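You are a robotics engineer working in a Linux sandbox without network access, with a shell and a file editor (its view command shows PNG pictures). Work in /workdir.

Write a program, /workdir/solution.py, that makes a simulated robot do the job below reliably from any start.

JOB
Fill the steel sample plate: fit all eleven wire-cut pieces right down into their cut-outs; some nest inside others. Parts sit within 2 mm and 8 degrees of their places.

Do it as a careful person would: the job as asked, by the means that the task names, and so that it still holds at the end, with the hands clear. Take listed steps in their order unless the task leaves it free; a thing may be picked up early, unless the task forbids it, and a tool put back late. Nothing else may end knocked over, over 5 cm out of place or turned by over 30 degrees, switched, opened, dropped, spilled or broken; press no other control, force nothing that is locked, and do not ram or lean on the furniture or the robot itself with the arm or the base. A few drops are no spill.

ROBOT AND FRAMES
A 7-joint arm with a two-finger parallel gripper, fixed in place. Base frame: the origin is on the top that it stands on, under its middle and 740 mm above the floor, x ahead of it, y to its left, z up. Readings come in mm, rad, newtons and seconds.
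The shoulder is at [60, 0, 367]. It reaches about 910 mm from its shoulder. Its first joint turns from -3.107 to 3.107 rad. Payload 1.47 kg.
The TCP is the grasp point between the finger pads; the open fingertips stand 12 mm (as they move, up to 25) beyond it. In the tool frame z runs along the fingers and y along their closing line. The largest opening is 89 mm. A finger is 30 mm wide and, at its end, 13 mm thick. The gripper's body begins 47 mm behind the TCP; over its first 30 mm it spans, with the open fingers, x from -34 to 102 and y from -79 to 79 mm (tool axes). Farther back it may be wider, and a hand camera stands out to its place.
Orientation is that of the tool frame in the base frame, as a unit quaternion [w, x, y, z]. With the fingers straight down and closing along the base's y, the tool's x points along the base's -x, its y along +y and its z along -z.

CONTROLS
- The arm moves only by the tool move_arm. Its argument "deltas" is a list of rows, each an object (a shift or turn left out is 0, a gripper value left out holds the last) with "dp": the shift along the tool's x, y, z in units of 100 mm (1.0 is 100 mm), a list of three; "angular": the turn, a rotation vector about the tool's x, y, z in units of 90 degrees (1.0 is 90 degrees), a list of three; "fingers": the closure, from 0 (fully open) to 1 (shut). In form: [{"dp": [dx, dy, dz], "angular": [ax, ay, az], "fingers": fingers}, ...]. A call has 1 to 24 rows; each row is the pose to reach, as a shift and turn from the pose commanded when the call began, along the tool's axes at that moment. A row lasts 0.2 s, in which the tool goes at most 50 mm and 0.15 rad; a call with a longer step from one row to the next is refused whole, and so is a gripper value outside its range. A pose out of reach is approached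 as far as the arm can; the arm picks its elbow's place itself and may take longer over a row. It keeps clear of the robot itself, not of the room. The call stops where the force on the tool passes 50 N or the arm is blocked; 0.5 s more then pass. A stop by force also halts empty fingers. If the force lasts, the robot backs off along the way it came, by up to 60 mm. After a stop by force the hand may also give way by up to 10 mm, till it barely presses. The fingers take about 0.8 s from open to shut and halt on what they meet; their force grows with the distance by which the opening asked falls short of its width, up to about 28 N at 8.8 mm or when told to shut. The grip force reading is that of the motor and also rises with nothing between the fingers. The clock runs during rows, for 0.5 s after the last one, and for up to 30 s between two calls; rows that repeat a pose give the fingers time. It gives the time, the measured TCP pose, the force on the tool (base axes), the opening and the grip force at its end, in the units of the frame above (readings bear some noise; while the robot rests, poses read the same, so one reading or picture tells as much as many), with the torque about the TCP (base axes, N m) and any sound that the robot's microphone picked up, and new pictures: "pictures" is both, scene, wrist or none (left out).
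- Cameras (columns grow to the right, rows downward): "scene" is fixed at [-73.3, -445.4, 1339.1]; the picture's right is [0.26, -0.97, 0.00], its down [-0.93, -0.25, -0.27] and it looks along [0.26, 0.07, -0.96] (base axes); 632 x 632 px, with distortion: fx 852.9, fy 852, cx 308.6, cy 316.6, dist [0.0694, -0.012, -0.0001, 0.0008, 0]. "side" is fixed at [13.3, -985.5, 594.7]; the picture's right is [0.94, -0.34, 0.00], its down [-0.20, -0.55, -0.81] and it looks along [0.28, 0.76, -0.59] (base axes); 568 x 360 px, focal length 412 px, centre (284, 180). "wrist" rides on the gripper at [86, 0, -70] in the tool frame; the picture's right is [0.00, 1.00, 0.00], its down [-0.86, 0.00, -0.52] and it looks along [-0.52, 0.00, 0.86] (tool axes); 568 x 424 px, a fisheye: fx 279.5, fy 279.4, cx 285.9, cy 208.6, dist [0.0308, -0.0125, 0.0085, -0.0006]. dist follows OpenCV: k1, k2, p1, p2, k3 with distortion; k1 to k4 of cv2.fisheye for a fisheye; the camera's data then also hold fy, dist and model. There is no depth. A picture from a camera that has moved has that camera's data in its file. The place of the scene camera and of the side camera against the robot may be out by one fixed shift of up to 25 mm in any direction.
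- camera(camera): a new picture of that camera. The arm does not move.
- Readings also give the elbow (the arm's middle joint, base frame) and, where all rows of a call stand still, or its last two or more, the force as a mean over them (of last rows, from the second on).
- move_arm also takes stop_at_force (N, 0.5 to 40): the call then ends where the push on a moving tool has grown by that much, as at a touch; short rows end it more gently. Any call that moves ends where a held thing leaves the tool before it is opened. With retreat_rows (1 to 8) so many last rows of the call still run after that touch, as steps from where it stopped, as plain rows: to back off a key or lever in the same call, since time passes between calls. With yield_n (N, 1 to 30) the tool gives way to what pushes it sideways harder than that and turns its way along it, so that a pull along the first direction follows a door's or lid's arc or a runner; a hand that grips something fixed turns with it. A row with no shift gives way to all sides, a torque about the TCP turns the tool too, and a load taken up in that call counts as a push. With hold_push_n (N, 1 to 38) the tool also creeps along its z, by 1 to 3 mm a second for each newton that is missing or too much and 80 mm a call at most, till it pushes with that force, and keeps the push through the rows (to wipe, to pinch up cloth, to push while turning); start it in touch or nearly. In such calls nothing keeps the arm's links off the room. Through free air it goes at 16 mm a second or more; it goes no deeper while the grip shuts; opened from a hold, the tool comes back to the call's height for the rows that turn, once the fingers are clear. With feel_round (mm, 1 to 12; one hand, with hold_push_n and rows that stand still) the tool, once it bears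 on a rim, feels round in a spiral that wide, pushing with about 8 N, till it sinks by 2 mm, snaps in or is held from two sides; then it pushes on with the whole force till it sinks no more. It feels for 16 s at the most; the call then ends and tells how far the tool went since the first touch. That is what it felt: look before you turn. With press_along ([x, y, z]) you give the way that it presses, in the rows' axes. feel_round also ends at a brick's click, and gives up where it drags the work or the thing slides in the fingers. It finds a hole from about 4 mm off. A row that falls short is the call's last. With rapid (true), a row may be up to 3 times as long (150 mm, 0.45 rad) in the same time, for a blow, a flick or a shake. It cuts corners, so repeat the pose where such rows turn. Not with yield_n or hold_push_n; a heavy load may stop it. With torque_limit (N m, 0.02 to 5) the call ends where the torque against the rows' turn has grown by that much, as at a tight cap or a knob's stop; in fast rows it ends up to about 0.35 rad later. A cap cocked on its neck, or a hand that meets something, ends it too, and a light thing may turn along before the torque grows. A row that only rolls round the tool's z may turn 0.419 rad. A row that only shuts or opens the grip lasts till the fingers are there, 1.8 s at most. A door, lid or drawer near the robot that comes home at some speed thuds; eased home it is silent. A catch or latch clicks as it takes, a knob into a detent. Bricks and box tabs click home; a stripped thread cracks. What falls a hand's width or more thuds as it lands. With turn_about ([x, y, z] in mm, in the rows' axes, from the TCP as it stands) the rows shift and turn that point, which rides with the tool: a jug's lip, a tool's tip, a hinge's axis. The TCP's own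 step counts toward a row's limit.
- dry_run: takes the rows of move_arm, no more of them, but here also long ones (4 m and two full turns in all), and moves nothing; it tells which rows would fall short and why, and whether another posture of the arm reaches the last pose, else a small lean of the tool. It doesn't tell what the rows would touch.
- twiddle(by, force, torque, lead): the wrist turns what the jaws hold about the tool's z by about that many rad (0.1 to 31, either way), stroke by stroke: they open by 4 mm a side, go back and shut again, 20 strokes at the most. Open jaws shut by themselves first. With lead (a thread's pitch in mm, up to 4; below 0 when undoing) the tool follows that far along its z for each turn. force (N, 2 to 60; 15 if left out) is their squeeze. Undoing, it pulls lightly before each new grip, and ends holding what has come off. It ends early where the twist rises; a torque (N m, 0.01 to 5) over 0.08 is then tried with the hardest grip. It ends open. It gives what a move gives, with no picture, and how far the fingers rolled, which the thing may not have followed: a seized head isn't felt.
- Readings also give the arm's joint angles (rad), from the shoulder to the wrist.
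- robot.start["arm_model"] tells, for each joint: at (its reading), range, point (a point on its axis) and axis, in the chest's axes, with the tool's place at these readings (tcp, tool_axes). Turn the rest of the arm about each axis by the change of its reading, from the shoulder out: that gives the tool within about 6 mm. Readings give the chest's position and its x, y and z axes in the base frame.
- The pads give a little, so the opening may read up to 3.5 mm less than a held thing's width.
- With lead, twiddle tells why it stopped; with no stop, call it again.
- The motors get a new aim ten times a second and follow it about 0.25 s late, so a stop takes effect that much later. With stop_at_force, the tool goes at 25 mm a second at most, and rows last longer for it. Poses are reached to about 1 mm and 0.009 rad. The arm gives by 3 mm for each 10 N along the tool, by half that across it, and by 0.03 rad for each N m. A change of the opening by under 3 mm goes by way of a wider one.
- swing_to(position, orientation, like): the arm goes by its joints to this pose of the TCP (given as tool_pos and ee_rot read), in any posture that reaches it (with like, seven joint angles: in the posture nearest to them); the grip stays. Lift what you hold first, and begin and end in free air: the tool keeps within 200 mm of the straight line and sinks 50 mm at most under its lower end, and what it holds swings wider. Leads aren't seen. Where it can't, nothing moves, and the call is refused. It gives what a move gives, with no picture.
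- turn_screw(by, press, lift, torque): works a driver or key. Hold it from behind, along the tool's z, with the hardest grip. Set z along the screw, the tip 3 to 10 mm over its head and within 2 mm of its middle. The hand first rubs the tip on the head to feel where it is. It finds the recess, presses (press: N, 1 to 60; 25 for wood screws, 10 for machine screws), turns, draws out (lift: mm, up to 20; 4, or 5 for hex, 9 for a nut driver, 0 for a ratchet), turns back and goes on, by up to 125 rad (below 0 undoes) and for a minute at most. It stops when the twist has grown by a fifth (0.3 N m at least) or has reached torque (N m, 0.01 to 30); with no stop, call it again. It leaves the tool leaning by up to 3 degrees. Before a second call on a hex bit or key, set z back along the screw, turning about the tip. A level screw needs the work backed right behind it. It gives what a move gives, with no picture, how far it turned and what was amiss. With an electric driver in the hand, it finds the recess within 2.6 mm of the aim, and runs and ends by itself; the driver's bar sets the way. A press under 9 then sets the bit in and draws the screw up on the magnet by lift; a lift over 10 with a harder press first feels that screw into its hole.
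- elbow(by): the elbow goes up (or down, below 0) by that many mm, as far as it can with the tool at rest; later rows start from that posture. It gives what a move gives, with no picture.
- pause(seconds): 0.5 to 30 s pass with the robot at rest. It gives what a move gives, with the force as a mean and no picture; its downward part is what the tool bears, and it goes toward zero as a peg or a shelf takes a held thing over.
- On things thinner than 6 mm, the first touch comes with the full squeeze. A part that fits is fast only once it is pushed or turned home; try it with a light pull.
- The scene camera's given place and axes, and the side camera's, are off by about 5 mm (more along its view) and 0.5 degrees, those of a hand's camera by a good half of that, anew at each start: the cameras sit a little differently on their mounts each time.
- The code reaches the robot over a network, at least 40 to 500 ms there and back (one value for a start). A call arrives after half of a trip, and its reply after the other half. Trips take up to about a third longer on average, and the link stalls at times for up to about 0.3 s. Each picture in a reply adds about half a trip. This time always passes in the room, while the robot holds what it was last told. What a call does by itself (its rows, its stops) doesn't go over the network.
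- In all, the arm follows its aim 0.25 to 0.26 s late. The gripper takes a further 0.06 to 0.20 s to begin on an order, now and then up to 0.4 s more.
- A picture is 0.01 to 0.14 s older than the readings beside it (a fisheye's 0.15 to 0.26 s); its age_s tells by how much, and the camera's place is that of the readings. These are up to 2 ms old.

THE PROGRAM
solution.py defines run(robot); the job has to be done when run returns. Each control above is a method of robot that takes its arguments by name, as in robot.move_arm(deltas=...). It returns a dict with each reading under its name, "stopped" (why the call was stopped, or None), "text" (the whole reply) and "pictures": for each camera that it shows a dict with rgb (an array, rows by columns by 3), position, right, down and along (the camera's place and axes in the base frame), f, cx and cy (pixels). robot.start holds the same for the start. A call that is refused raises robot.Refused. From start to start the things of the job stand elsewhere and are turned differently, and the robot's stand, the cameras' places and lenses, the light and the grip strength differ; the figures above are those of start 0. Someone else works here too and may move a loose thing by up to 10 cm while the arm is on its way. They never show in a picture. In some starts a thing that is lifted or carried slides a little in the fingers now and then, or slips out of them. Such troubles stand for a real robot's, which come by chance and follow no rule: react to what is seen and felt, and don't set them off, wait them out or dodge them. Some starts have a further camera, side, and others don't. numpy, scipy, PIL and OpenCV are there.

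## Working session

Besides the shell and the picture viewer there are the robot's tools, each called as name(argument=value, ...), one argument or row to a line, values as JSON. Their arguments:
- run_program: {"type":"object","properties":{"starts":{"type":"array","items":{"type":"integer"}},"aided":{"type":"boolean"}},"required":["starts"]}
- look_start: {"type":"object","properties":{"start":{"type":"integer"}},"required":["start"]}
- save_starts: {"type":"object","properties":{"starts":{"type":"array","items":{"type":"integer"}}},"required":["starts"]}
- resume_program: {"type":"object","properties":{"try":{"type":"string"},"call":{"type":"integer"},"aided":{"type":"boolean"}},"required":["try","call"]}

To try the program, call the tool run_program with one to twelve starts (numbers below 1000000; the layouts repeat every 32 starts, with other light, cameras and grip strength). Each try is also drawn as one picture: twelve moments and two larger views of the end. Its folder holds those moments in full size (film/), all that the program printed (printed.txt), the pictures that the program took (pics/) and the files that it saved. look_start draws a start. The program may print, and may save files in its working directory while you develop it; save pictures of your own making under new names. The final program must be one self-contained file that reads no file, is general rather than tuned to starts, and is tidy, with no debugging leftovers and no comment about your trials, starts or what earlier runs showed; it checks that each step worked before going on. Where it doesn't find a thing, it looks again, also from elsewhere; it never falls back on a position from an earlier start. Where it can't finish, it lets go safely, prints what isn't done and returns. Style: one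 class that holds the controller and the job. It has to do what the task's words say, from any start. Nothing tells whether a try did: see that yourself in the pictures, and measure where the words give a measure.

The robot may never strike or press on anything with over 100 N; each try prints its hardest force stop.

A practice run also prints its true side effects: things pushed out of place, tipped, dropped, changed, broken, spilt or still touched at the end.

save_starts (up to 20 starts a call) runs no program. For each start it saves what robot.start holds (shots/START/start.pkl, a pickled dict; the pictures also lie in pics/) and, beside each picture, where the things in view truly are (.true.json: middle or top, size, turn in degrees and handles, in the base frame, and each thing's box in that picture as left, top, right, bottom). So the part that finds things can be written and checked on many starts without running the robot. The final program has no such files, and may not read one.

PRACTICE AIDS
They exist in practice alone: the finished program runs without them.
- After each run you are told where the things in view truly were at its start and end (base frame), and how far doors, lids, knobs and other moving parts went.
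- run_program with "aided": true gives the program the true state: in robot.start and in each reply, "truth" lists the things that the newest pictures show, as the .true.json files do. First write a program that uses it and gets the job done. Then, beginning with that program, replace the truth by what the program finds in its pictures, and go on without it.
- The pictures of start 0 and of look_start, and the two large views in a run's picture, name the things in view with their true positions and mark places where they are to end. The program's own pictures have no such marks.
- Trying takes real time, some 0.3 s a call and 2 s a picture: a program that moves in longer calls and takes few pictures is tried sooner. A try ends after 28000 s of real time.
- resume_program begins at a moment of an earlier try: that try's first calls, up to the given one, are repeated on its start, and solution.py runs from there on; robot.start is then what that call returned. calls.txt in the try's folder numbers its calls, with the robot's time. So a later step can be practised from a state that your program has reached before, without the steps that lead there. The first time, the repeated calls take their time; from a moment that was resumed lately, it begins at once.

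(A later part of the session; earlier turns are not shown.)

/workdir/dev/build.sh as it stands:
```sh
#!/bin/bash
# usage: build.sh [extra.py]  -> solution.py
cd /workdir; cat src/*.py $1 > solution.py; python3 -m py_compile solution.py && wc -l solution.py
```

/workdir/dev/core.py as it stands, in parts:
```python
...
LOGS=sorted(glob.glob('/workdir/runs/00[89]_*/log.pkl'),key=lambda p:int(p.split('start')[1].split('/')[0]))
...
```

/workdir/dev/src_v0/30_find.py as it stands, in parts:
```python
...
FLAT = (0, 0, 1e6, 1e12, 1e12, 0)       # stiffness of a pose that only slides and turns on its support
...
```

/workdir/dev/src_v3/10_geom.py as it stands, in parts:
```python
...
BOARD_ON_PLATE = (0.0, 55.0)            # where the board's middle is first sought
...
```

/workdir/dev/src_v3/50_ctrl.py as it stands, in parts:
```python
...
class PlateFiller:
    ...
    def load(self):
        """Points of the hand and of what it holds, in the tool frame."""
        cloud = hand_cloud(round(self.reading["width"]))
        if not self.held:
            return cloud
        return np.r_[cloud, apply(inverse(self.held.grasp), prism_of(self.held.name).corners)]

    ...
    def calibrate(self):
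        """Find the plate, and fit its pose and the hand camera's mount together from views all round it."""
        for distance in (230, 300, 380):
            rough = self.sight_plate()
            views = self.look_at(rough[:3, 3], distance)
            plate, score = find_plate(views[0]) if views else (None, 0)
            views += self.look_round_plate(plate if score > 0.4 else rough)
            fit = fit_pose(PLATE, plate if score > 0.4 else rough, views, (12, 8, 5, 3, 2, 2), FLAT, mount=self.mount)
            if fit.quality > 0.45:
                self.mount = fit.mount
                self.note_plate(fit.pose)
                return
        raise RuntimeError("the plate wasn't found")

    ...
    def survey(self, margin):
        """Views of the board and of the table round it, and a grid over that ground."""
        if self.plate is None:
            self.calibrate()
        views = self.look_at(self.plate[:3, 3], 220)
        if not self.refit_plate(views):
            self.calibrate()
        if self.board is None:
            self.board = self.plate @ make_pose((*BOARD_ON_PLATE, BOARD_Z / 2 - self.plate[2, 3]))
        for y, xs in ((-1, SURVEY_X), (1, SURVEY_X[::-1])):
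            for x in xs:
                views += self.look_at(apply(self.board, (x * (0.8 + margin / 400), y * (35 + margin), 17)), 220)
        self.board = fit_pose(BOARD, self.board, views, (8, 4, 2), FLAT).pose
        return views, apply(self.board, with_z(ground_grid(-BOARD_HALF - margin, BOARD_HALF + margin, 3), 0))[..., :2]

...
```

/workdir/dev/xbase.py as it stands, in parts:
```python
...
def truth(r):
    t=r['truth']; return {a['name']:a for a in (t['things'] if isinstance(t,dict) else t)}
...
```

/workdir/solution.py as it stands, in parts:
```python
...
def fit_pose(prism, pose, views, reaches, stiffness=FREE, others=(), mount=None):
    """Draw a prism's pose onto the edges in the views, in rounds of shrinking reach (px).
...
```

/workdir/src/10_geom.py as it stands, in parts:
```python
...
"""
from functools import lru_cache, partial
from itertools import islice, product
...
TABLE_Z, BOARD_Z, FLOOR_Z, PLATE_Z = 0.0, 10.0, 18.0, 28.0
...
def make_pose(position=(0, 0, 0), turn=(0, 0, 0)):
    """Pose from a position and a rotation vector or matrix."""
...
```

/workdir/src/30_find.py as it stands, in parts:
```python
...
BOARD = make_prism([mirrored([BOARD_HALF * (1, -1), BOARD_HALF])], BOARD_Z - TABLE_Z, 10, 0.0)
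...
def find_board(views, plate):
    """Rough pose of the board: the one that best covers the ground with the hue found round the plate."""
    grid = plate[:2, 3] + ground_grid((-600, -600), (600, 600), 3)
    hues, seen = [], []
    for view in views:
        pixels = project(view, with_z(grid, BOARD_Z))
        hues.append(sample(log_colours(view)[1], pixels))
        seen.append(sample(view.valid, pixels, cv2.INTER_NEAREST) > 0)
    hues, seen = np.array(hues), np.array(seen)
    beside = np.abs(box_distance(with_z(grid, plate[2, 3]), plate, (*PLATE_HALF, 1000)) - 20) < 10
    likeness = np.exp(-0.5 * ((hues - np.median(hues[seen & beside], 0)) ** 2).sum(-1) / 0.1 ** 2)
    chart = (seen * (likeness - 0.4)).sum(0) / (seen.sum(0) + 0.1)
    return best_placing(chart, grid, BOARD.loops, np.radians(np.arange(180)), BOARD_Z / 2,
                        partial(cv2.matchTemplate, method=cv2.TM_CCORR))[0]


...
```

```bash
cd /workdir && export OMP_NUM_THREADS=1 OPENBLAS_NUM_THREADS=1 && python3 - <<'E'
def sub(path,a,b):
    s=open(path).read(); assert s.count(a)==1,(path,a,s.count(a)); open(path,'w').write(s.replace(a,b))
G,F,P,C='src/10_geom.py','src/30_find.py','src/40_plan.py','src/50_ctrl.py'
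sub(G,"import lru_cache, partial","import lru_cache")
sub(F,'''    """Rough pose of the board: the one that best covers the ground with the hue found round the plate."""
''','''    """The pose of the board that best covers the ground of the hue found round the plate, and how well it does."""
    def match(chart, drawing):
        return cv2.matchTemplate(chart, drawing / drawing.sum(), cv2.TM_CCORR)

''')
sub(F,''' BOARD_Z / 2,
                        partial(cv2.matchTemplate, method=cv2.TM_CCORR))[0]''',''' BOARD_Z / 2, match)''')
sub(C,'''            if fit.quality > 0.45:
                self.mount = fit.mount
''','''            board, cover = find_board(views, fit.pose) if fit.quality > 0.45 else (None, 0)
            if cover > 0.15:
                self.mount, self.board = fit.mount, board
''')
sub(C,'''"the plate wasn't found"''','''"the plate wasn't found on its board"''')
sub(C,"Find the plate, and fit its pose and the hand camera's mount together from views all round it.","Find the plate and the board; the hand camera's mount is fitted to views all round the plate.")
sub(C,'''        if self.board is None:
            self.board = self.plate @ make_pose((*BOARD_ON_PLATE, BOARD_Z / 2 - self.plate[2, 3]))
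''','')
sub(C,'''        self.board = fit_pose(BOARD, self.board, views, (8, 4, 2), FLAT).pose
''','''        fit = fit_pose(BOARD, self.board, views, (8, 4, 2), FLAT)
        if fit.quality > 0.3:
            self.board = fit.pose
''')
E
cat > dev/t23.py <<'E'
from core import *
for f in LOGS:
    D=load(f); t=D.truth['sample kit board']; B,c=find_board(D.cal,D.plate)
    print('%.1f/%.2f'%(np.linalg.norm(B[:2,3]-t['centre'][:2]),c),end=' ',flush=True)
E
(cd dev; python3 t23.py); echo; dev/build.sh; awk 'length>120{print FILENAME": "FNR}' solution.py; grep -nE "open\(|pickle|truth|json|trial|start [0-9]" solution.py; sed -n '/def sight_plate/,/# -.*finding pieces/p' solution.py
```

```text
0.6/0.33 0.3/0.29 1.4/0.28 2.5/0.33 1.6/0.30 1.3/0.25 2.4/0.27 0.6/0.27 2.3/0.31 0.9/0.30 0.9/0.31 1.5/0.26 3.7/0.25 1.2/0.29 2.0/0.27 1.5/0.24 
1500 solution.py
    def sight_plate(self):
        """Rough pose of the plate from the fixed camera, with the arm moved aside where it hides it."""
        best, score = find_plate(make_view(self.robot.camera(camera="scene")["pictures"]["scene"]))
        bearing = bearing_of(self.aim[:3, 3])
        for aside in sorted((-0.9, 0.0, 0.9), key=lambda b: abs(abs(b - bearing) - 1.0)):
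            if score > 0.6:
                break
            self.travel(hand_down(SHOULDER + (330 * np.cos(aside), 330 * np.sin(aside), -100), aside))
            seen = find_plate(make_view(self.robot.camera(camera="scene")["pictures"]["scene"]))
            best, score = max((best, score), seen, find_plate(self.look()), key=lambda found: found[1])
        return best

    def calibrate(self):
        """Find the plate and the board; the hand camera's mount is fitted to views all round the plate."""
        for distance in (230, 300, 380):
            rough = self.sight_plate()
            views = self.look_at(rough[:3, 3], distance)
            plate, score = find_plate(views[0]) if views else (None, 0)
            views += self.look_round_plate(plate if score > 0.4 else rough)
            fit = fit_pose(PLATE, plate if score > 0.4 else rough, views, (12, 8, 5, 3, 2, 2), FLAT, mount=self.mount)
            board, cover = find_board(views, fit.pose) if fit.quality > 0.45 else (None, 0)
            if cover > 0.15:
                self.mount, self.board = fit.mount, board
                self.note_plate(fit.pose)
                return
        raise RuntimeError("the plate wasn't found on its board")

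    def note_plate(self, plate):
        for name in self.seated:
            self.poses[name] = plate @ inverse(self.plate) @ self.poses[name]
        self.plate, self.plate_seen = plate, True

    def refit_plate(self, views):
        """Follow the plate, which lies loose; returns whether it showed near its last place."""
        fit = fit_pose(PLATE, self.plate, views, (6, 4, 3, 2), FLAT, self.others(None, self.plate[:3, 3], 150)[1:])
        self.plate_seen = fit.quality > 0.42
        if self.plate_seen:
            self.note_plate(fit.pose)
        return self.plate_seen

    def survey(self, margin):
        """Views of the board and of the table round it, and a grid over that ground."""
        if self.plate is None:
            self.calibrate()
        views = self.look_at(self.plate[:3, 3], 220)
        if not self.refit_plate(views):
            self.calibrate()
        for y, xs in ((-1, SURVEY_X), (1, SURVEY_X[::-1])):
            for x in xs:
                views += self.look_at(apply(self.board, (x * (0.8 + margin / 400), y * (35 + margin), 17)), 220)
        fit = fit_pose(BOARD, self.board, views, (8, 4, 2), FLAT)
        if fit.quality > 0.3:
            self.board = fit.pose
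        return views, apply(self.board, with_z(ground_grid(-BOARD_HALF - margin, BOARD_HALF + margin, 3), 0))[..., :2]

    # ------------------------------------------------------------ finding pieces
```

```bash
cd /workdir && sed -i 's/if cover > 0.15:/if cover > 0.08:/' src/50_ctrl.py && dev/build.sh && cp solution.py dev/final_a.py && md5sum solution.py
```

```text
1500 solution.py
ceab0929c3af2d2603ea3c95dec976c4  solution.py
```

run_program(
  starts=[2001,2008,2015,2022,2029,2036,2043,2050,2057,2064,2071,2078],
)

```text
start 2001: the program ran to its end; ended at 543 s after 350 calls; force stops 0; side effects: none; picture: runs/015_start2001/film.png
truly, at the start (base frame, mm): gear middle [225.0, 163.0, 21.0], turned -160.0 degrees; lobed cam middle [450.0, -237.0, 16.0], turned -123.0 degrees; square block middle [97.0, -298.0, 11.0], turned -25.0 degrees; star middle [425.0, 8.0, 21.0], turned -89.0 degrees; tee piece middle [232.0, -83.0, 21.0], turned 166.0 degrees; fir tree root middle [153.0, -357.0, 21.0], turned -95.0 degrees; flatted disc middle [409.0, -424.0, 21.0], turned -5.0 degrees; octagon sleeve middle [224.0, -175.0, 26.0], turned 75.0 degrees; hexagon middle [384.0, 69.0, 26.0], turned 50.0 degrees; cross middle [305.0, 191.0, 16.0], turned 43.0 degrees; round pin middle [325.0, 149.0, 31.0], turned -46.0 degrees; sample plate middle [335.0, -130.0, 19.0], turned 90.0 degrees; sample kit board middle [280.0, -130.0, 5.0], turned 90.0 degrees
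truly, at the end (base frame, mm): gear middle [309.0, -198.0, 29.0], turned 135.0 degrees; lobed cam middle [313.0, -133.0, 29.0], turned -150.0 degrees; square block middle [309.0, -62.0, 29.0], turned 90.0 degrees; star middle [372.0, -206.0, 29.0], turned -126.0 degrees; tee piece middle [371.0, -155.0, 29.0], turned 90.0 degrees; fir tree root middle [371.0, -105.0, 29.0], turned 90.0 degrees; flatted disc middle [370.0, -55.0, 29.0], turned 90.0 degrees; octagon sleeve middle [309.0, -198.0, 34.0], turned 89.0 degrees; hexagon middle [311.0, -130.0, 34.0], turned 30.0 degrees; cross middle [309.0, -62.0, 34.0], turned 0.0 degrees; round pin middle [309.0, -198.0, 39.0], turned -92.0 degrees; sample plate middle [335.0, -130.0, 19.0], turned 90.0 degrees; sample kit board middle [280.0, -130.0, 5.0], turned 90.0 degrees
truly, parts that move: brown mailer left inner wall turns from 90 (shut) to 0 (open) degrees: 0 at the start, 0 to 0 on the way, 0 at the end; brown mailer left wall top turns from 90 (shut) to 0 (open) degrees: 0 at the start, 0 to 0 on the way, 0 at the end; brown mailer left back ear turns from 90 (shut) to 0 (open) degrees: 0 at the start, 0 to 0 on the way, 0 at the end

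start 2008: the program ran to its end; ended at 777 s after 529 calls; force stops 0; side effects: none; picture: runs/015_start2008/film.png
truly, at the start (base frame, mm): gear middle [313.0, 84.0, 21.0], turned 38.0 degrees; lobed cam middle [553.0, -130.0, 21.0], turned -34.0 degrees; square block middle [729.0, -157.0, 21.0], turned -111.0 degrees; star middle [487.0, 150.0, 11.0], turned -142.0 degrees; tee piece middle [343.0, -54.0, 21.0], turned -45.0 degrees; fir tree root middle [469.0, -216.0, 21.0], turned 2.0 degrees; flatted disc middle [445.0, -294.0, 11.0], turned -50.0 degrees; octagon sleeve middle [407.0, -69.0, 26.0], turned -172.0 degrees; hexagon middle [300.0, -11.0, 26.0], turned -126.0 degrees; cross middle [578.0, 62.0, 16.0], turned -38.0 degrees; round pin middle [186.0, 190.0, 21.0], turned -4.0 degrees; sample kit board middle [431.0, -35.0, 5.0], turned 135.0 degrees; sample plate middle [470.0, 4.0, 19.0], turned 135.0 degrees
truly, at the end (base frame, mm): gear middle [500.0, -63.0, 29.0], turned 0.0 degrees; lobed cam middle [453.0, -10.0, 29.0], turned 15.0 degrees; square block middle [404.0, 33.0, 29.0], turned -45.0 degrees; star middle [550.0, -23.0, 29.0], turned -81.0 degrees; tee piece middle [513.0, 11.0, 29.0], turned 135.0 degrees; fir tree root middle [478.0, 47.0, 29.0], turned 135.0 degrees; flatted disc middle [442.0, 82.0, 29.0], turned 135.0 degrees; octagon sleeve middle [500.0, -63.0, 34.0], turned -178.0 degrees; hexagon middle [454.0, -13.0, 34.0], turned -105.0 degrees; cross middle [404.0, 33.0, 34.0], turned -45.0 degrees; round pin middle [500.0, -63.0, 39.0], turned -88.0 degrees; sample plate middle [470.0, 4.0, 19.0], turned 135.0 degrees; sample kit board middle [431.0, -35.0, 5.0], turned 135.0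 degrees
truly, parts that move: brown mailer left inner wall turns from 90 (shut) to 0 (open) degrees: 0 at the start, 0 to 0 on the way, 0 at the end; brown mailer left wall top turns from 90 (shut) to 0 (open) degrees: 0 at the start, 0 to 0 on the way, 0 at the end; brown mailer left outer wall turns from 90 (shut) to 0 (open) degrees: -0 at the start, -0 to -0 on the way, -0 at the end
lobed cam: it doesn't show where it was
star: it slipped out of the fingers
tee piece: it slipped out of the fingers
flatted disc: it slipped out of the fingers
round pin: the fingers met something on their way down
round pin: it slipped out of the fingers

start 2015: the program ran to its end; ended at 843 s after 551 calls; force stops 0; side effects: none; picture: runs/015_start2015/film.png
truly, at the start (base frame, mm): gear middle [261.0, -44.0, 21.0], turned 77.0 degrees; lobed cam middle [292.0, -642.0, 17.0], turned 127.0 degrees; square block middle [281.0, -505.0, 21.0], turned -67.0 degrees; star middle [441.0, -291.0, 17.0], turned -78.0 degrees; tee piece middle [236.0, -238.0, 21.0], turned 172.0 degrees; fir tree root middle [91.0, -548.0, 11.0], turned -87.0 degrees; flatted disc middle [450.0, -375.0, 11.0], turned 86.0 degrees; octagon sleeve middle [386.0, -103.0, 26.0], turned 165.0 degrees; hexagon middle [457.0, -224.0, 11.0], turned -117.0 degrees; cross middle [334.0, -4.0, 16.0], turned 160.0 degrees; round pin middle [243.0, -182.0, 31.0], turned 58.0 degrees; sample kit board middle [280.0, -330.0, 5.0], turned 90.0 degrees; sample plate middle [335.0, -330.0, 19.0], turned 90.0 degrees
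truly, at the end (base frame, mm): gear middle [309.0, -398.0, 29.0], turned 0.0 degrees; lobed cam middle [308.0, -330.0, 29.0], turned 90.0 degrees; square block middle [309.0, -262.0, 29.0], turned 0.0 degrees; star middle [372.0, -406.0, 29.0], turned -126.0 degrees; tee piece middle [371.0, -355.0, 29.0], turned 90.0 degrees; fir tree root middle [371.0, -305.0, 29.0], turned 90.0 degrees; flatted disc middle [370.0, -255.0, 29.0], turned 90.0 degrees; octagon sleeve middle [310.0, -398.0, 34.0], turned 135.0 degrees; hexagon middle [311.0, -331.0, 34.0], turned -30.0 degrees; cross middle [310.0, -263.0, 34.0], turned 90.0 degrees; round pin middle [309.0, -398.0, 39.0], turned 47.0 degrees; sample plate middle [335.0, -330.0, 19.0], turned 90.0 degrees; sample kit board middle [280.0, -330.0, 5.0], turned 90.0 degrees
truly, parts that move: brown mailer left inner wall turns from 90 (shut) to 0 (open) degrees: 0 at the start, 0 to 0 on the way, 0 at the end
flatted disc: it doesn't show where it was

start 2022: the program ran to its end; ended at 606 s after 423 calls; force stops 0; side effects: none; picture: runs/015_start2022/film.png
truly, at the start (base frame, mm): gear middle [223.0, 142.0, 21.0], turned -150.0 degrees; lobed cam middle [423.0, -267.0, 16.0], turned -152.0 degrees; square block middle [639.0, -174.0, 21.0], turned -36.0 degrees; star middle [282.0, 50.0, 21.0], turned -130.0 degrees; tee piece middle [356.0, -50.0, 21.0], turned -2.0 degrees; fir tree root middle [559.0, -230.0, 21.0], turned -42.0 degrees; flatted disc middle [661.0, -248.0, 11.0], turned 73.0 degrees; octagon sleeve middle [329.0, 84.0, 26.0], turned -67.0 degrees; hexagon middle [326.0, 312.0, 11.0], turned -128.0 degrees; cross middle [261.0, 195.0, 26.0], turned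 82.0 degrees; round pin middle [423.0, 204.0, 21.0], turned 149.0 degrees; sample kit board middle [431.0, -35.0, 5.0], turned 135.0 degrees; sample plate middle [470.0, 4.0, 19.0], turned 135.0 degrees
truly, at the end (base frame, mm): gear middle [500.0, -63.0, 29.0], turned 135.0 degrees; lobed cam middle [457.0, -14.0, 29.0], turned -105.0 degrees; square block middle [404.0, 33.0, 29.0], turned -45.0 degrees; star middle [549.0, -25.0, 29.0], turned -153.0 degrees; tee piece middle [513.0, 11.0, 29.0], turned 135.0 degrees; fir tree root middle [478.0, 47.0, 29.0], turned 135.0 degrees; flatted disc middle [442.0, 81.0, 29.0], turned 134.0 degrees; octagon sleeve middle [500.0, -63.0, 34.0], turned -89.0 degrees; hexagon middle [454.0, -13.0, 34.0], turned 15.0 degrees; cross middle [405.0, 33.0, 34.0], turned 45.0 degrees; round pin middle [500.0, -63.0, 39.0], turned 90.0 degrees; sample plate middle [470.0, 4.0, 19.0], turned 135.0 degrees; sample kit board middle [431.0, -35.0, 5.0], turned 135.0 degrees; press tool kit board middle [315.0, -103.0, -187.0], turned 135.0 degrees
truly, parts that move: brown mailer left inner wall turns from 90 (shut) to 0 (open) degrees: 0 at the start, 0 to 0 on the way, 0 at the end; brown mailer left wall top turns from 90 (shut) to 0 (open) degrees: 0 at the start, 0 to 0 on the way, 0 at the end; brown mailer left front ear turns from 90 (shut) to 0 (open) degrees: -0 at the start, -0 to -0 on the way, -0 at the end
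gear: it doesn't show where it was

start 2029: the program ran to its end; ended at 700 s after 431 calls; force stops 0; side effects: none; picture: runs/015_start2029/film.png
truly, at the start (base frame, mm): gear middle [205.0, 71.0, 21.0], turned 146.0 degrees; lobed cam middle [491.0, -215.0, 21.0], turned 78.0 degrees; square block middle [319.0, -2.0, 21.0], turned -38.0 degrees; star middle [251.0, 246.0, 11.0], turned -159.0 degrees; tee piece middle [350.0, -57.0, 21.0], turned 157.0 degrees; fir tree root middle [617.0, -209.0, 21.0], turned -127.0 degrees; flatted disc middle [756.0, -113.0, 11.0], turned -43.0 degrees; octagon sleeve middle [493.0, -330.0, 16.0], turned -170.0 degrees; hexagon middle [437.0, 161.0, 26.0], turned 139.0 degrees; cross middle [598.0, -92.0, 26.0], turned -129.0 degrees; round pin middle [269.0, 86.0, 31.0], turned -62.0 degrees; sample plate middle [470.0, 4.0, 19.0], turned 135.0 degrees; sample kit board middle [431.0, -35.0, 5.0], turned 135.0 degrees
truly, at the end (base frame, mm): gear middle [500.0, -62.0, 29.0], turned 90.0 degrees; lobed cam middle [451.0, -16.0, 29.0], turned 135.0 degrees; square block middle [404.0, 33.0, 29.0], turned -45.0 degrees; star middle [548.0, -25.0, 29.0], turned 135.0 degrees; tee piece middle [513.0, 11.0, 29.0], turned 135.0 degrees; fir tree root middle [478.0, 47.0, 29.0], turned 135.0 degrees; flatted disc middle [442.0, 82.0, 29.0], turned 135.0 degrees; octagon sleeve middle [500.0, -62.0, 34.0], turned -134.0 degrees; hexagon middle [454.0, -13.0, 34.0], turned 135.0 degrees; cross middle [405.0, 33.0, 34.0], turned -135.0 degrees; round pin middle [500.0, -62.0, 39.0], turned -44.0 degrees; sample plate middle [470.0, 4.0, 19.0], turned 135.0 degrees; sample kit board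 middle [431.0, -35.0, 5.0], turned 135.0 degrees
truly, parts that move: brown mailer left inner wall turns from 90 (shut) to 0 (open) degrees: 0 at the start, 0 to 0 on the way, 0 at the end; brown mailer left wall top turns from 90 (shut) to 0 (open) degrees: 0 at the start, 0 to 0 on the way, 0 at the end

start 2036: the program ran to its end; ended at 761 s after 472 calls; force stops 0; side effects: none; picture: runs/015_start2036/film.png
truly, at the start (base frame, mm): gear middle [103.0, 443.0, 18.0], turned 98.0 degrees; lobed cam middle [515.0, 366.0, 21.0], turned -161.0 degrees; square block middle [670.0, 341.0, 11.0], turned 163.0 degrees; star middle [437.0, 454.0, 11.0], turned 107.0 degrees; tee piece middle [280.0, 190.0, 21.0], turned 130.0 degrees; fir tree root middle [656.0, 122.0, 11.0], turned 56.0 degrees; flatted disc middle [561.0, 111.0, 11.0], turned -156.0 degrees; octagon sleeve middle [658.0, 254.0, 16.0], turned -137.0 degrees; hexagon middle [7.0, 402.0, 11.0], turned 88.0 degrees; cross middle [358.0, 447.0, 20.0], turned 158.0 degrees; round pin middle [358.0, 215.0, 31.0], turned -98.0 degrees; blue parts case middle [-160.0, 360.0, 9.0], turned -98.0 degrees; sample plate middle [330.0, 335.0, 19.0], turned -180.0 degrees; red parts case middle [-155.0, 220.0, 9.0], turned -83.0 degrees; sample kit board middle [330.0, 280.0, 5.0], turned -180.0 degrees; brown mailer left inner wall middle [-276.0, 319.0, 2.0], turned to 0.0 degrees (shut 90.0, open 0.0)
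truly, at the end (base frame, mm): gear middle [398.0, 309.0, 29.0], turned 45.0 degrees; lobed cam middle [331.0, 308.0, 29.0], turned 180.0 degrees; square block middle [262.0, 310.0, 29.0], turned 180.0 degrees; star middle [404.0, 371.0, 29.0], turned 108.0 degrees; tee piece middle [355.0, 370.0, 29.0], turned 180.0 degrees; fir tree root middle [306.0, 371.0, 29.0], turned -180.0 degrees; flatted disc middle [256.0, 370.0, 29.0], turned 180.0 degrees; octagon sleeve middle [399.0, 309.0, 34.0], turned -135.0 degrees; hexagon middle [331.0, 311.0, 34.0], turned 120.0 degrees; cross middle [262.0, 310.0, 34.0], turned -180.0 degrees; round pin middle [399.0, 309.0, 39.0], turned -86.0 degrees; sample plate middle [330.0, 335.0, 19.0], turned 180.0 degrees; sample kit board middle [330.0, 280.0, 5.0], turned 180.0 degrees
truly, parts that move: brown mailer left inner wall turns from 90 (shut) to 0 (open) degrees: 0 at the start, 0 to 0 on the way, 0 at the end; brown mailer left wall top turns from 90 (shut) to 0 (open) degrees: 0 at the start, 0 to 0 on the way, 0 at the end; brown mailer left front ear turns from 90 (shut) to 0 (open) degrees: -0 at the start, -0 to -0 on the way, -0 at the end

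start 2043: the program ran to its end; ended at 606 s after 426 calls; force stops 0; side effects: none; picture: runs/015_start2043/film.png
truly, at the start (base frame, mm): gear middle [242.0, -103.0, 21.0], turned -59.0 degrees; lobed cam middle [451.0, -411.0, 16.0], turned -19.0 degrees; square block middle [279.0, -582.0, 21.0], turned 33.0 degrees; star middle [420.0, -150.0, 21.0], turned -143.0 degrees; tee piece middle [190.0, -280.0, 21.0], turned 40.0 degrees; fir tree root middle [346.0, -515.0, 21.0], turned -18.0 degrees; flatted disc middle [206.0, -661.0, 11.0], turned 130.0 degrees; octagon sleeve middle [219.0, -409.0, 26.0], turned -24.0 degrees; hexagon middle [252.0, -192.0, 26.0], turned 121.0 degrees; cross middle [457.0, -282.0, 14.0], turned 93.0 degrees; round pin middle [356.0, -178.0, 31.0], turned -120.0 degrees; sample plate middle [335.0, -330.0, 19.0], turned 90.0 degrees; sample kit board middle [280.0, -330.0, 5.0], turned 90.0 degrees
truly, at the end (base frame, mm): gear middle [309.0, -398.0, 29.0], turned -90.0 degrees; lobed cam middle [313.0, -327.0, 29.0], turned -30.0 degrees; square block middle [309.0, -262.0, 29.0], turned 90.0 degrees; star middle [371.0, -406.0, 29.0], turned 162.0 degrees; tee piece middle [370.0, -355.0, 29.0], turned 90.0 degrees; fir tree root middle [371.0, -305.0, 29.0], turned 90.0 degrees; flatted disc middle [370.0, -255.0, 29.0], turned 90.0 degrees; octagon sleeve middle [310.0, -398.0, 34.0], turned 0.0 degrees; hexagon middle [311.0, -330.0, 34.0], turned 90.0 degrees; cross middle [309.0, -263.0, 34.0], turned 90.0 degrees; round pin middle [310.0, -398.0, 39.0], turned 179.0 degrees; sample plate middle [335.0, -330.0, 19.0], turned 90.0 degrees; sample kit board middle [280.0, -330.0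, 5.0], turned 90.0 degrees
truly, parts that move: brown mailer left inner wall turns from 90 (shut) to 0 (open) degrees: 0 at the start, 0 to 0 on the way, 0 at the end
fir tree root: it doesn't show where it was

start 2050: the program ran to its end; ended at 582 s after 406 calls; force stops 0; side effects: none; picture: runs/015_start2050/film.png
truly, at the start (base frame, mm): gear middle [232.0, 363.0, 21.0], turned 24.0 degrees; lobed cam middle [327.0, -249.0, 17.0], turned 38.0 degrees; square block middle [155.0, -240.0, 18.0], turned 10.0 degrees; star middle [222.0, 88.0, 21.0], turned 24.0 degrees; tee piece middle [205.0, 202.0, 21.0], turned -103.0 degrees; fir tree root middle [257.0, -181.0, 21.0], turned -46.0 degrees; flatted disc middle [443.0, -220.0, 16.0], turned -179.0 degrees; octagon sleeve middle [244.0, -84.0, 26.0], turned 58.0 degrees; hexagon middle [340.0, 404.0, 16.0], turned 134.0 degrees; cross middle [313.0, 282.0, 26.0], turned -10.0 degrees; round pin middle [266.0, 217.0, 31.0], turned 102.0 degrees; sample plate middle [335.0, 70.0, 19.0], turned 90.0 degrees; sample kit board middle [280.0, 70.0, 5.0], turned 90.0 degrees
truly, at the end (base frame, mm): gear middle [309.0, 2.0, 29.0], turned -45.0 degrees; lobed cam middle [308.0, 70.0, 29.0], turned 90.0 degrees; square block middle [309.0, 138.0, 29.0], turned 90.0 degrees; star middle [370.0, -4.0, 29.0], turned 18.0 degrees; tee piece middle [370.0, 45.0, 29.0], turned 90.0 degrees; fir tree root middle [371.0, 95.0, 29.0], turned 90.0 degrees; flatted disc middle [370.0, 145.0, 29.0], turned 90.0 degrees; octagon sleeve middle [309.0, 2.0, 34.0], turned 91.0 degrees; hexagon middle [312.0, 70.0, 34.0], turned 90.0 degrees; cross middle [309.0, 138.0, 34.0], turned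 0.0 degrees; round pin middle [309.0, 3.0, 39.0], turned 47.0 degrees; sample plate middle [335.0, 70.0, 19.0], turned 90.0 degrees; sample kit board middle [280.0, 70.0, 5.0], turned 90.0 degrees
truly, parts that move: brown mailer left inner wall turns from 90 (shut) to 0 (open) degrees: 0 at the start, 0 to 0 on the way, 0 at the end
star: it slipped out of the fingers
round pin: it slipped out of the fingers

start 2057: the program ran to its end; ended at 711 s after 386 calls; force stops 0; side effects: none; picture: runs/015_start2057/film.png
truly, at the start (base frame, mm): gear middle [92.0, 328.0, 21.0], turned 130.0 degrees; lobed cam middle [507.0, -74.0, 21.0], turned -55.0 degrees; square block middle [385.0, -122.0, 21.0], turned 104.0 degrees; star middle [274.0, 44.0, 21.0], turned -175.0 degrees; tee piece middle [220.0, 95.0, 21.0], turned 117.0 degrees; fir tree root middle [456.0, -176.0, 11.0], turned -58.0 degrees; flatted disc middle [570.0, 58.0, 16.0], turned -141.0 degrees; octagon sleeve middle [401.0, 15.0, 26.0], turned 9.0 degrees; hexagon middle [262.0, 373.0, 16.0], turned -20.0 degrees; cross middle [155.0, 180.0, 26.0], turned -121.0 degrees; round pin middle [223.0, 230.0, 31.0], turned -150.0 degrees; sample plate middle [329.0, 145.0, 19.0], turned 135.0 degrees; sample kit board middle [290.0, 106.0, 5.0], turned 135.0 degrees
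truly, at the end (base frame, mm): gear middle [359.0, 79.0, 29.0], turned 45.0 degrees; lobed cam middle [311.0, 132.0, 29.0], turned 15.0 degrees; square block middle [263.0, 175.0, 29.0], turned 135.0 degrees; star middle [408.0, 117.0, 29.0], turned -153.0 degrees; tee piece middle [372.0, 152.0, 29.0], turned 135.0 degrees; fir tree root middle [337.0, 188.0, 29.0], turned 135.0 degrees; flatted disc middle [301.0, 223.0, 29.0], turned 135.0 degrees; octagon sleeve middle [359.0, 79.0, 34.0], turned 0.0 degrees; hexagon middle [311.0, 128.0, 34.0], turned -45.0 degrees; cross middle [263.0, 175.0, 34.0], turned -135.0 degrees; round pin middle [359.0, 79.0, 39.0], turned -176.0 degrees; sample plate middle [329.0, 145.0, 19.0], turned 135.0 degrees; sample kit board middle [290.0, 106.0, 5.0], turned 135.0 degrees
truly, parts that move: brown mailer left inner wall turns from 90 (shut) to 0 (open) degrees: 0 at the start, 0 to 0 on the way, 0 at the end

start 2064: the program ran to its end; ended at 626 s after 415 calls; force stops 0; side effects: none; picture: runs/015_start2064/film.png
truly, at the start (base frame, mm): gear middle [94.0, 247.0, 21.0], turned -78.0 degrees; lobed cam middle [656.0, 280.0, 15.0], turned -56.0 degrees; square block middle [517.0, 134.0, 21.0], turned -80.0 degrees; star middle [128.0, 335.0, 21.0], turned 172.0 degrees; tee piece middle [302.0, 231.0, 21.0], turned 161.0 degrees; fir tree root middle [573.0, 241.0, 21.0], turned 64.0 degrees; flatted disc middle [654.0, 149.0, 11.0], turned 57.0 degrees; octagon sleeve middle [186.0, 423.0, 26.0], turned -121.0 degrees; hexagon middle [254.0, 239.0, 26.0], turned 11.0 degrees; cross middle [163.0, 239.0, 26.0], turned -148.0 degrees; round pin middle [5.0, 373.0, 21.0],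 turned -49.0 degrees; sample plate middle [330.0, 335.0, 19.0], turned 180.0 degrees; sample kit board middle [330.0, 280.0, 5.0], turned 180.0 degrees
truly, at the end (base frame, mm): gear middle [398.0, 309.0, 29.0], turned -135.0 degrees; lobed cam middle [333.0, 313.0, 29.0], turned -60.0 degrees; square block middle [262.0, 309.0, 29.0], turned 0.0 degrees; star middle [404.0, 371.0, 29.0], turned 108.0 degrees; tee piece middle [355.0, 371.0, 29.0], turned -180.0 degrees; fir tree root middle [305.0, 371.0, 29.0], turned 180.0 degrees; flatted disc middle [255.0, 370.0, 29.0], turned -180.0 degrees; octagon sleeve middle [398.0, 310.0, 34.0], turned -134.0 degrees; hexagon middle [330.0, 311.0, 34.0], turned 0.0 degrees; cross middle [262.0, 309.0, 34.0], turned 180.0 degrees; round pin middle [398.0, 309.0, 39.0], turned -88.0 degrees; sample plate middle [330.0, 335.0, 19.0], turned -180.0 degrees; sample kit board middle [330.0, 280.0, 5.0], turned 180.0 degrees
truly, parts that move: brown mailer left inner wall turns from 90 (shut) to 0 (open) degrees: 0 at the start, 0 to 0 on the way, 0 at the end; brown mailer left wall top turns from 90 (shut) to 0 (open) degrees: 0 at the start, 0 to 0 on the way, 0 at the end
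square block: it slipped out of the fingers

start 2071: the program ran to its end; ended at 660 s after 384 calls; force stops 0; side effects: none; picture: runs/015_start2071/film.png
truly, at the start (base frame, mm): gear middle [270.0, -57.0, 21.0], turned -171.0 degrees; lobed cam middle [438.0, -539.0, 19.0], turned -178.0 degrees; square block middle [93.0, -566.0, 11.0], turned 2.0 degrees; star middle [398.0, -81.0, 21.0], turned -19.0 degrees; tee piece middle [225.0, -276.0, 21.0], turned 180.0 degrees; fir tree root middle [377.0, -582.0, 21.0], turned -94.0 degrees; flatted disc middle [167.0, -571.0, 21.0], turned -92.0 degrees; octagon sleeve middle [214.0, -669.0, 16.0], turned -63.0 degrees; hexagon middle [250.0, -176.0, 26.0], turned 90.0 degrees; cross middle [303.0, -158.0, 26.0], turned -73.0 degrees; round pin middle [199.0, -161.0, 31.0], turned -12.0 degrees; sample kit board middle [280.0, -330.0, 5.0], turned 90.0 degrees; sample plate middle [335.0, -330.0, 19.0], turned 90.0 degrees
truly, at the end (base frame, mm): gear middle [309.0, -398.0, 29.0], turned 135.0 degrees; lobed cam middle [313.0, -333.0, 29.0], turned -150.0 degrees; square block middle [309.0, -262.0, 29.0], turned 90.0 degrees; star middle [372.0, -404.0, 29.0], turned -54.0 degrees; tee piece middle [371.0, -355.0, 29.0], turned 90.0 degrees; fir tree root middle [371.0, -305.0, 29.0], turned 90.0 degrees; flatted disc middle [370.0, -255.0, 29.0], turned 90.0 degrees; octagon sleeve middle [309.0, -398.0, 34.0], turned -43.0 degrees; hexagon middle [311.0, -330.0, 34.0], turned 90.0 degrees; cross middle [310.0, -262.0, 34.0], turned -90.0 degrees; round pin middle [309.0, -398.0, 39.0], turned -85.0 degrees; sample plate middle [335.0, -330.0, 19.0], turned 90.0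 degrees; sample kit board middle [280.0, -330.0, 5.0], turned 90.0 degrees
truly, parts that move: brown mailer left inner wall turns from 90 (shut) to 0 (open) degrees: 0 at the start, 0 to 0 on the way, 0 at the end

start 2078: the program ran to its end; ended at 550 s after 355 calls; force stops 0; side effects: none; picture: runs/015_start2078/film.png
truly, at the start (base frame, mm): gear middle [285.0, 361.0, 21.0], turned -155.0 degrees; lobed cam middle [421.0, -204.0, 21.0], turned 153.0 degrees; square block middle [174.0, -263.0, 11.0], turned -59.0 degrees; star middle [449.0, 326.0, 15.0], turned -135.0 degrees; tee piece middle [238.0, 227.0, 21.0], turned -147.0 degrees; fir tree root middle [330.0, -109.0, 21.0], turned 5.0 degrees; flatted disc middle [348.0, -267.0, 11.0], turned -59.0 degrees; octagon sleeve middle [452.0, 131.0, 16.0], turned -177.0 degrees; hexagon middle [347.0, 281.0, 26.0], turned 160.0 degrees; cross middle [451.0, 200.0, 16.0], turned 84.0 degrees; round pin middle [402.0, 328.0, 31.0], turned -83.0 degrees; sample plate middle [335.0, 70.0, 19.0], turned 90.0 degrees; sample kit board middle [280.0, 70.0, 5.0], turned 90.0 degrees
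truly, at the end (base frame, mm): gear middle [309.0, 2.0, 29.0], turned 135.0 degrees; lobed cam middle [313.0, 67.0, 29.0], turned -150.0 degrees; square block middle [309.0, 138.0, 29.0], turned 0.0 degrees; star middle [371.0, -6.0, 29.0], turned 162.0 degrees; tee piece middle [370.0, 45.0, 29.0], turned 90.0 degrees; fir tree root middle [371.0, 95.0, 29.0], turned 90.0 degrees; flatted disc middle [370.0, 145.0, 29.0], turned 90.0 degrees; octagon sleeve middle [309.0, 3.0, 34.0], turned 180.0 degrees; hexagon middle [311.0, 71.0, 34.0], turned 150.0 degrees; cross middle [310.0, 138.0, 34.0], turned 90.0 degrees; round pin middle [309.0, 2.0, 39.0], turned -135.0 degrees; sample plate middle [335.0, 70.0, 19.0], turned 90.0 degrees; sample kit board middle [280.0, 70.0, 5.0], turned 90.0 degrees
truly, parts that move: brown mailer left inner wall turns from 90 (shut) to 0 (open) degrees: 0 at the start, 0 to 0 on the way, 0 at the end
fir tree root: the fingers didn't close to its width
```

```bash
cd /workdir && md5sum solution.py dev/final_a.py && wc -l solution.py && ls runs | tail -15 && ls runs/015_start2008 && cat runs/015_start2008/printed.txt
```

```text
ceab0929c3af2d2603ea3c95dec976c4  solution.py
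ceab0929c3af2d2603ea3c95dec976c4  dev/final_a.py
1500 solution.py
014_start126
014_start128
014_start131
015_start2001
015_start2008
015_start2015
015_start2022
015_start2029
015_start2036
015_start2043
015_start2050
015_start2057
015_start2064
015_start2071
015_start2078
calls.txt
film
film.png
pics
printed.txt
solution.py
lobed cam: it doesn't show where it was
star: it slipped out of the fingers
tee piece: it slipped out of the fingers
flatted disc: it slipped out of the fingers
round pin: the fingers met something on their way down
round pin: it slipped out of the fingers
```

View /workdir/runs/015_start2008/film.png

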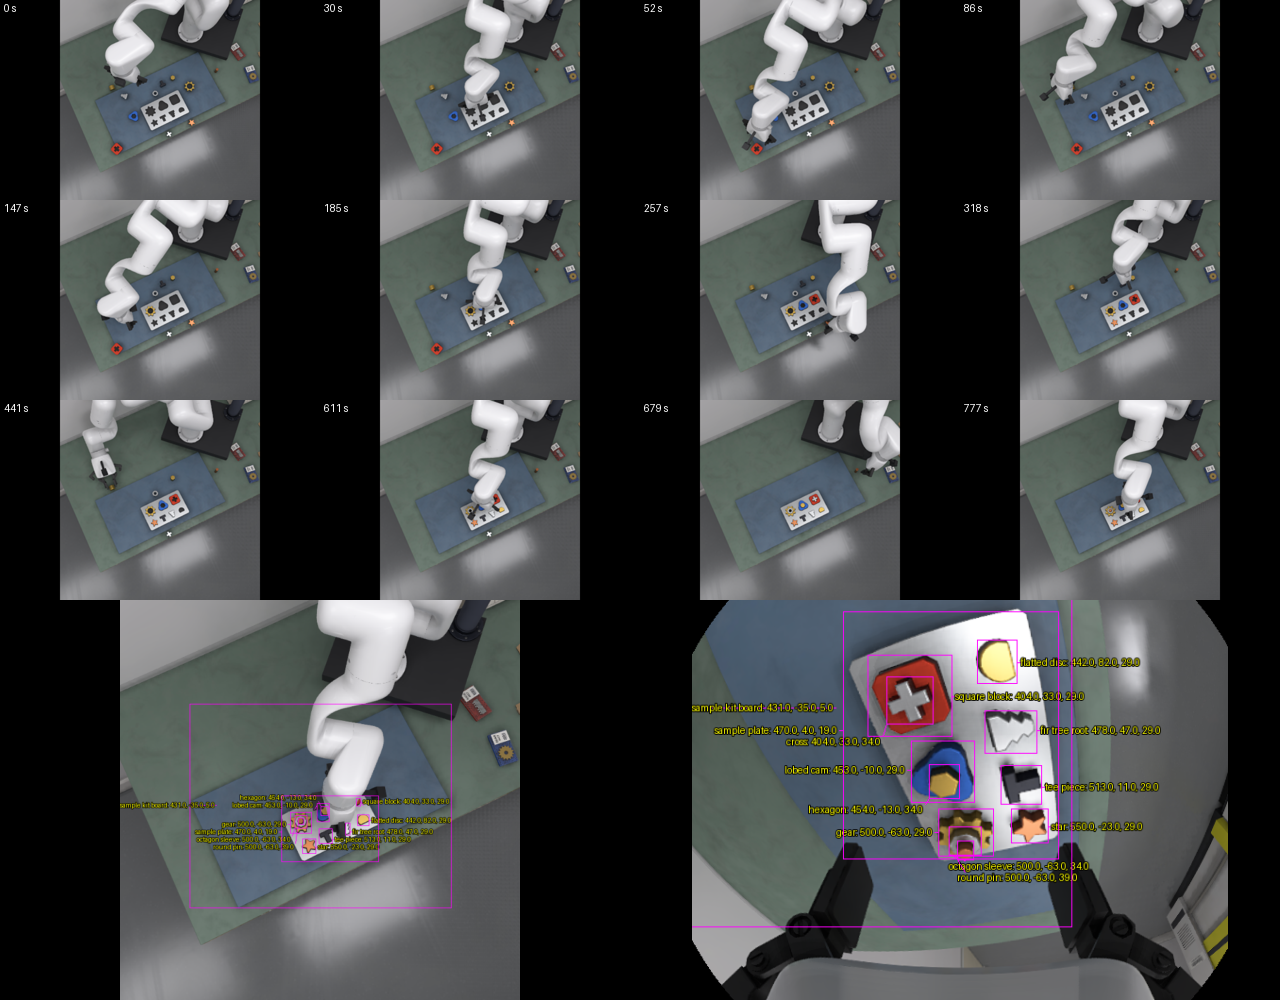

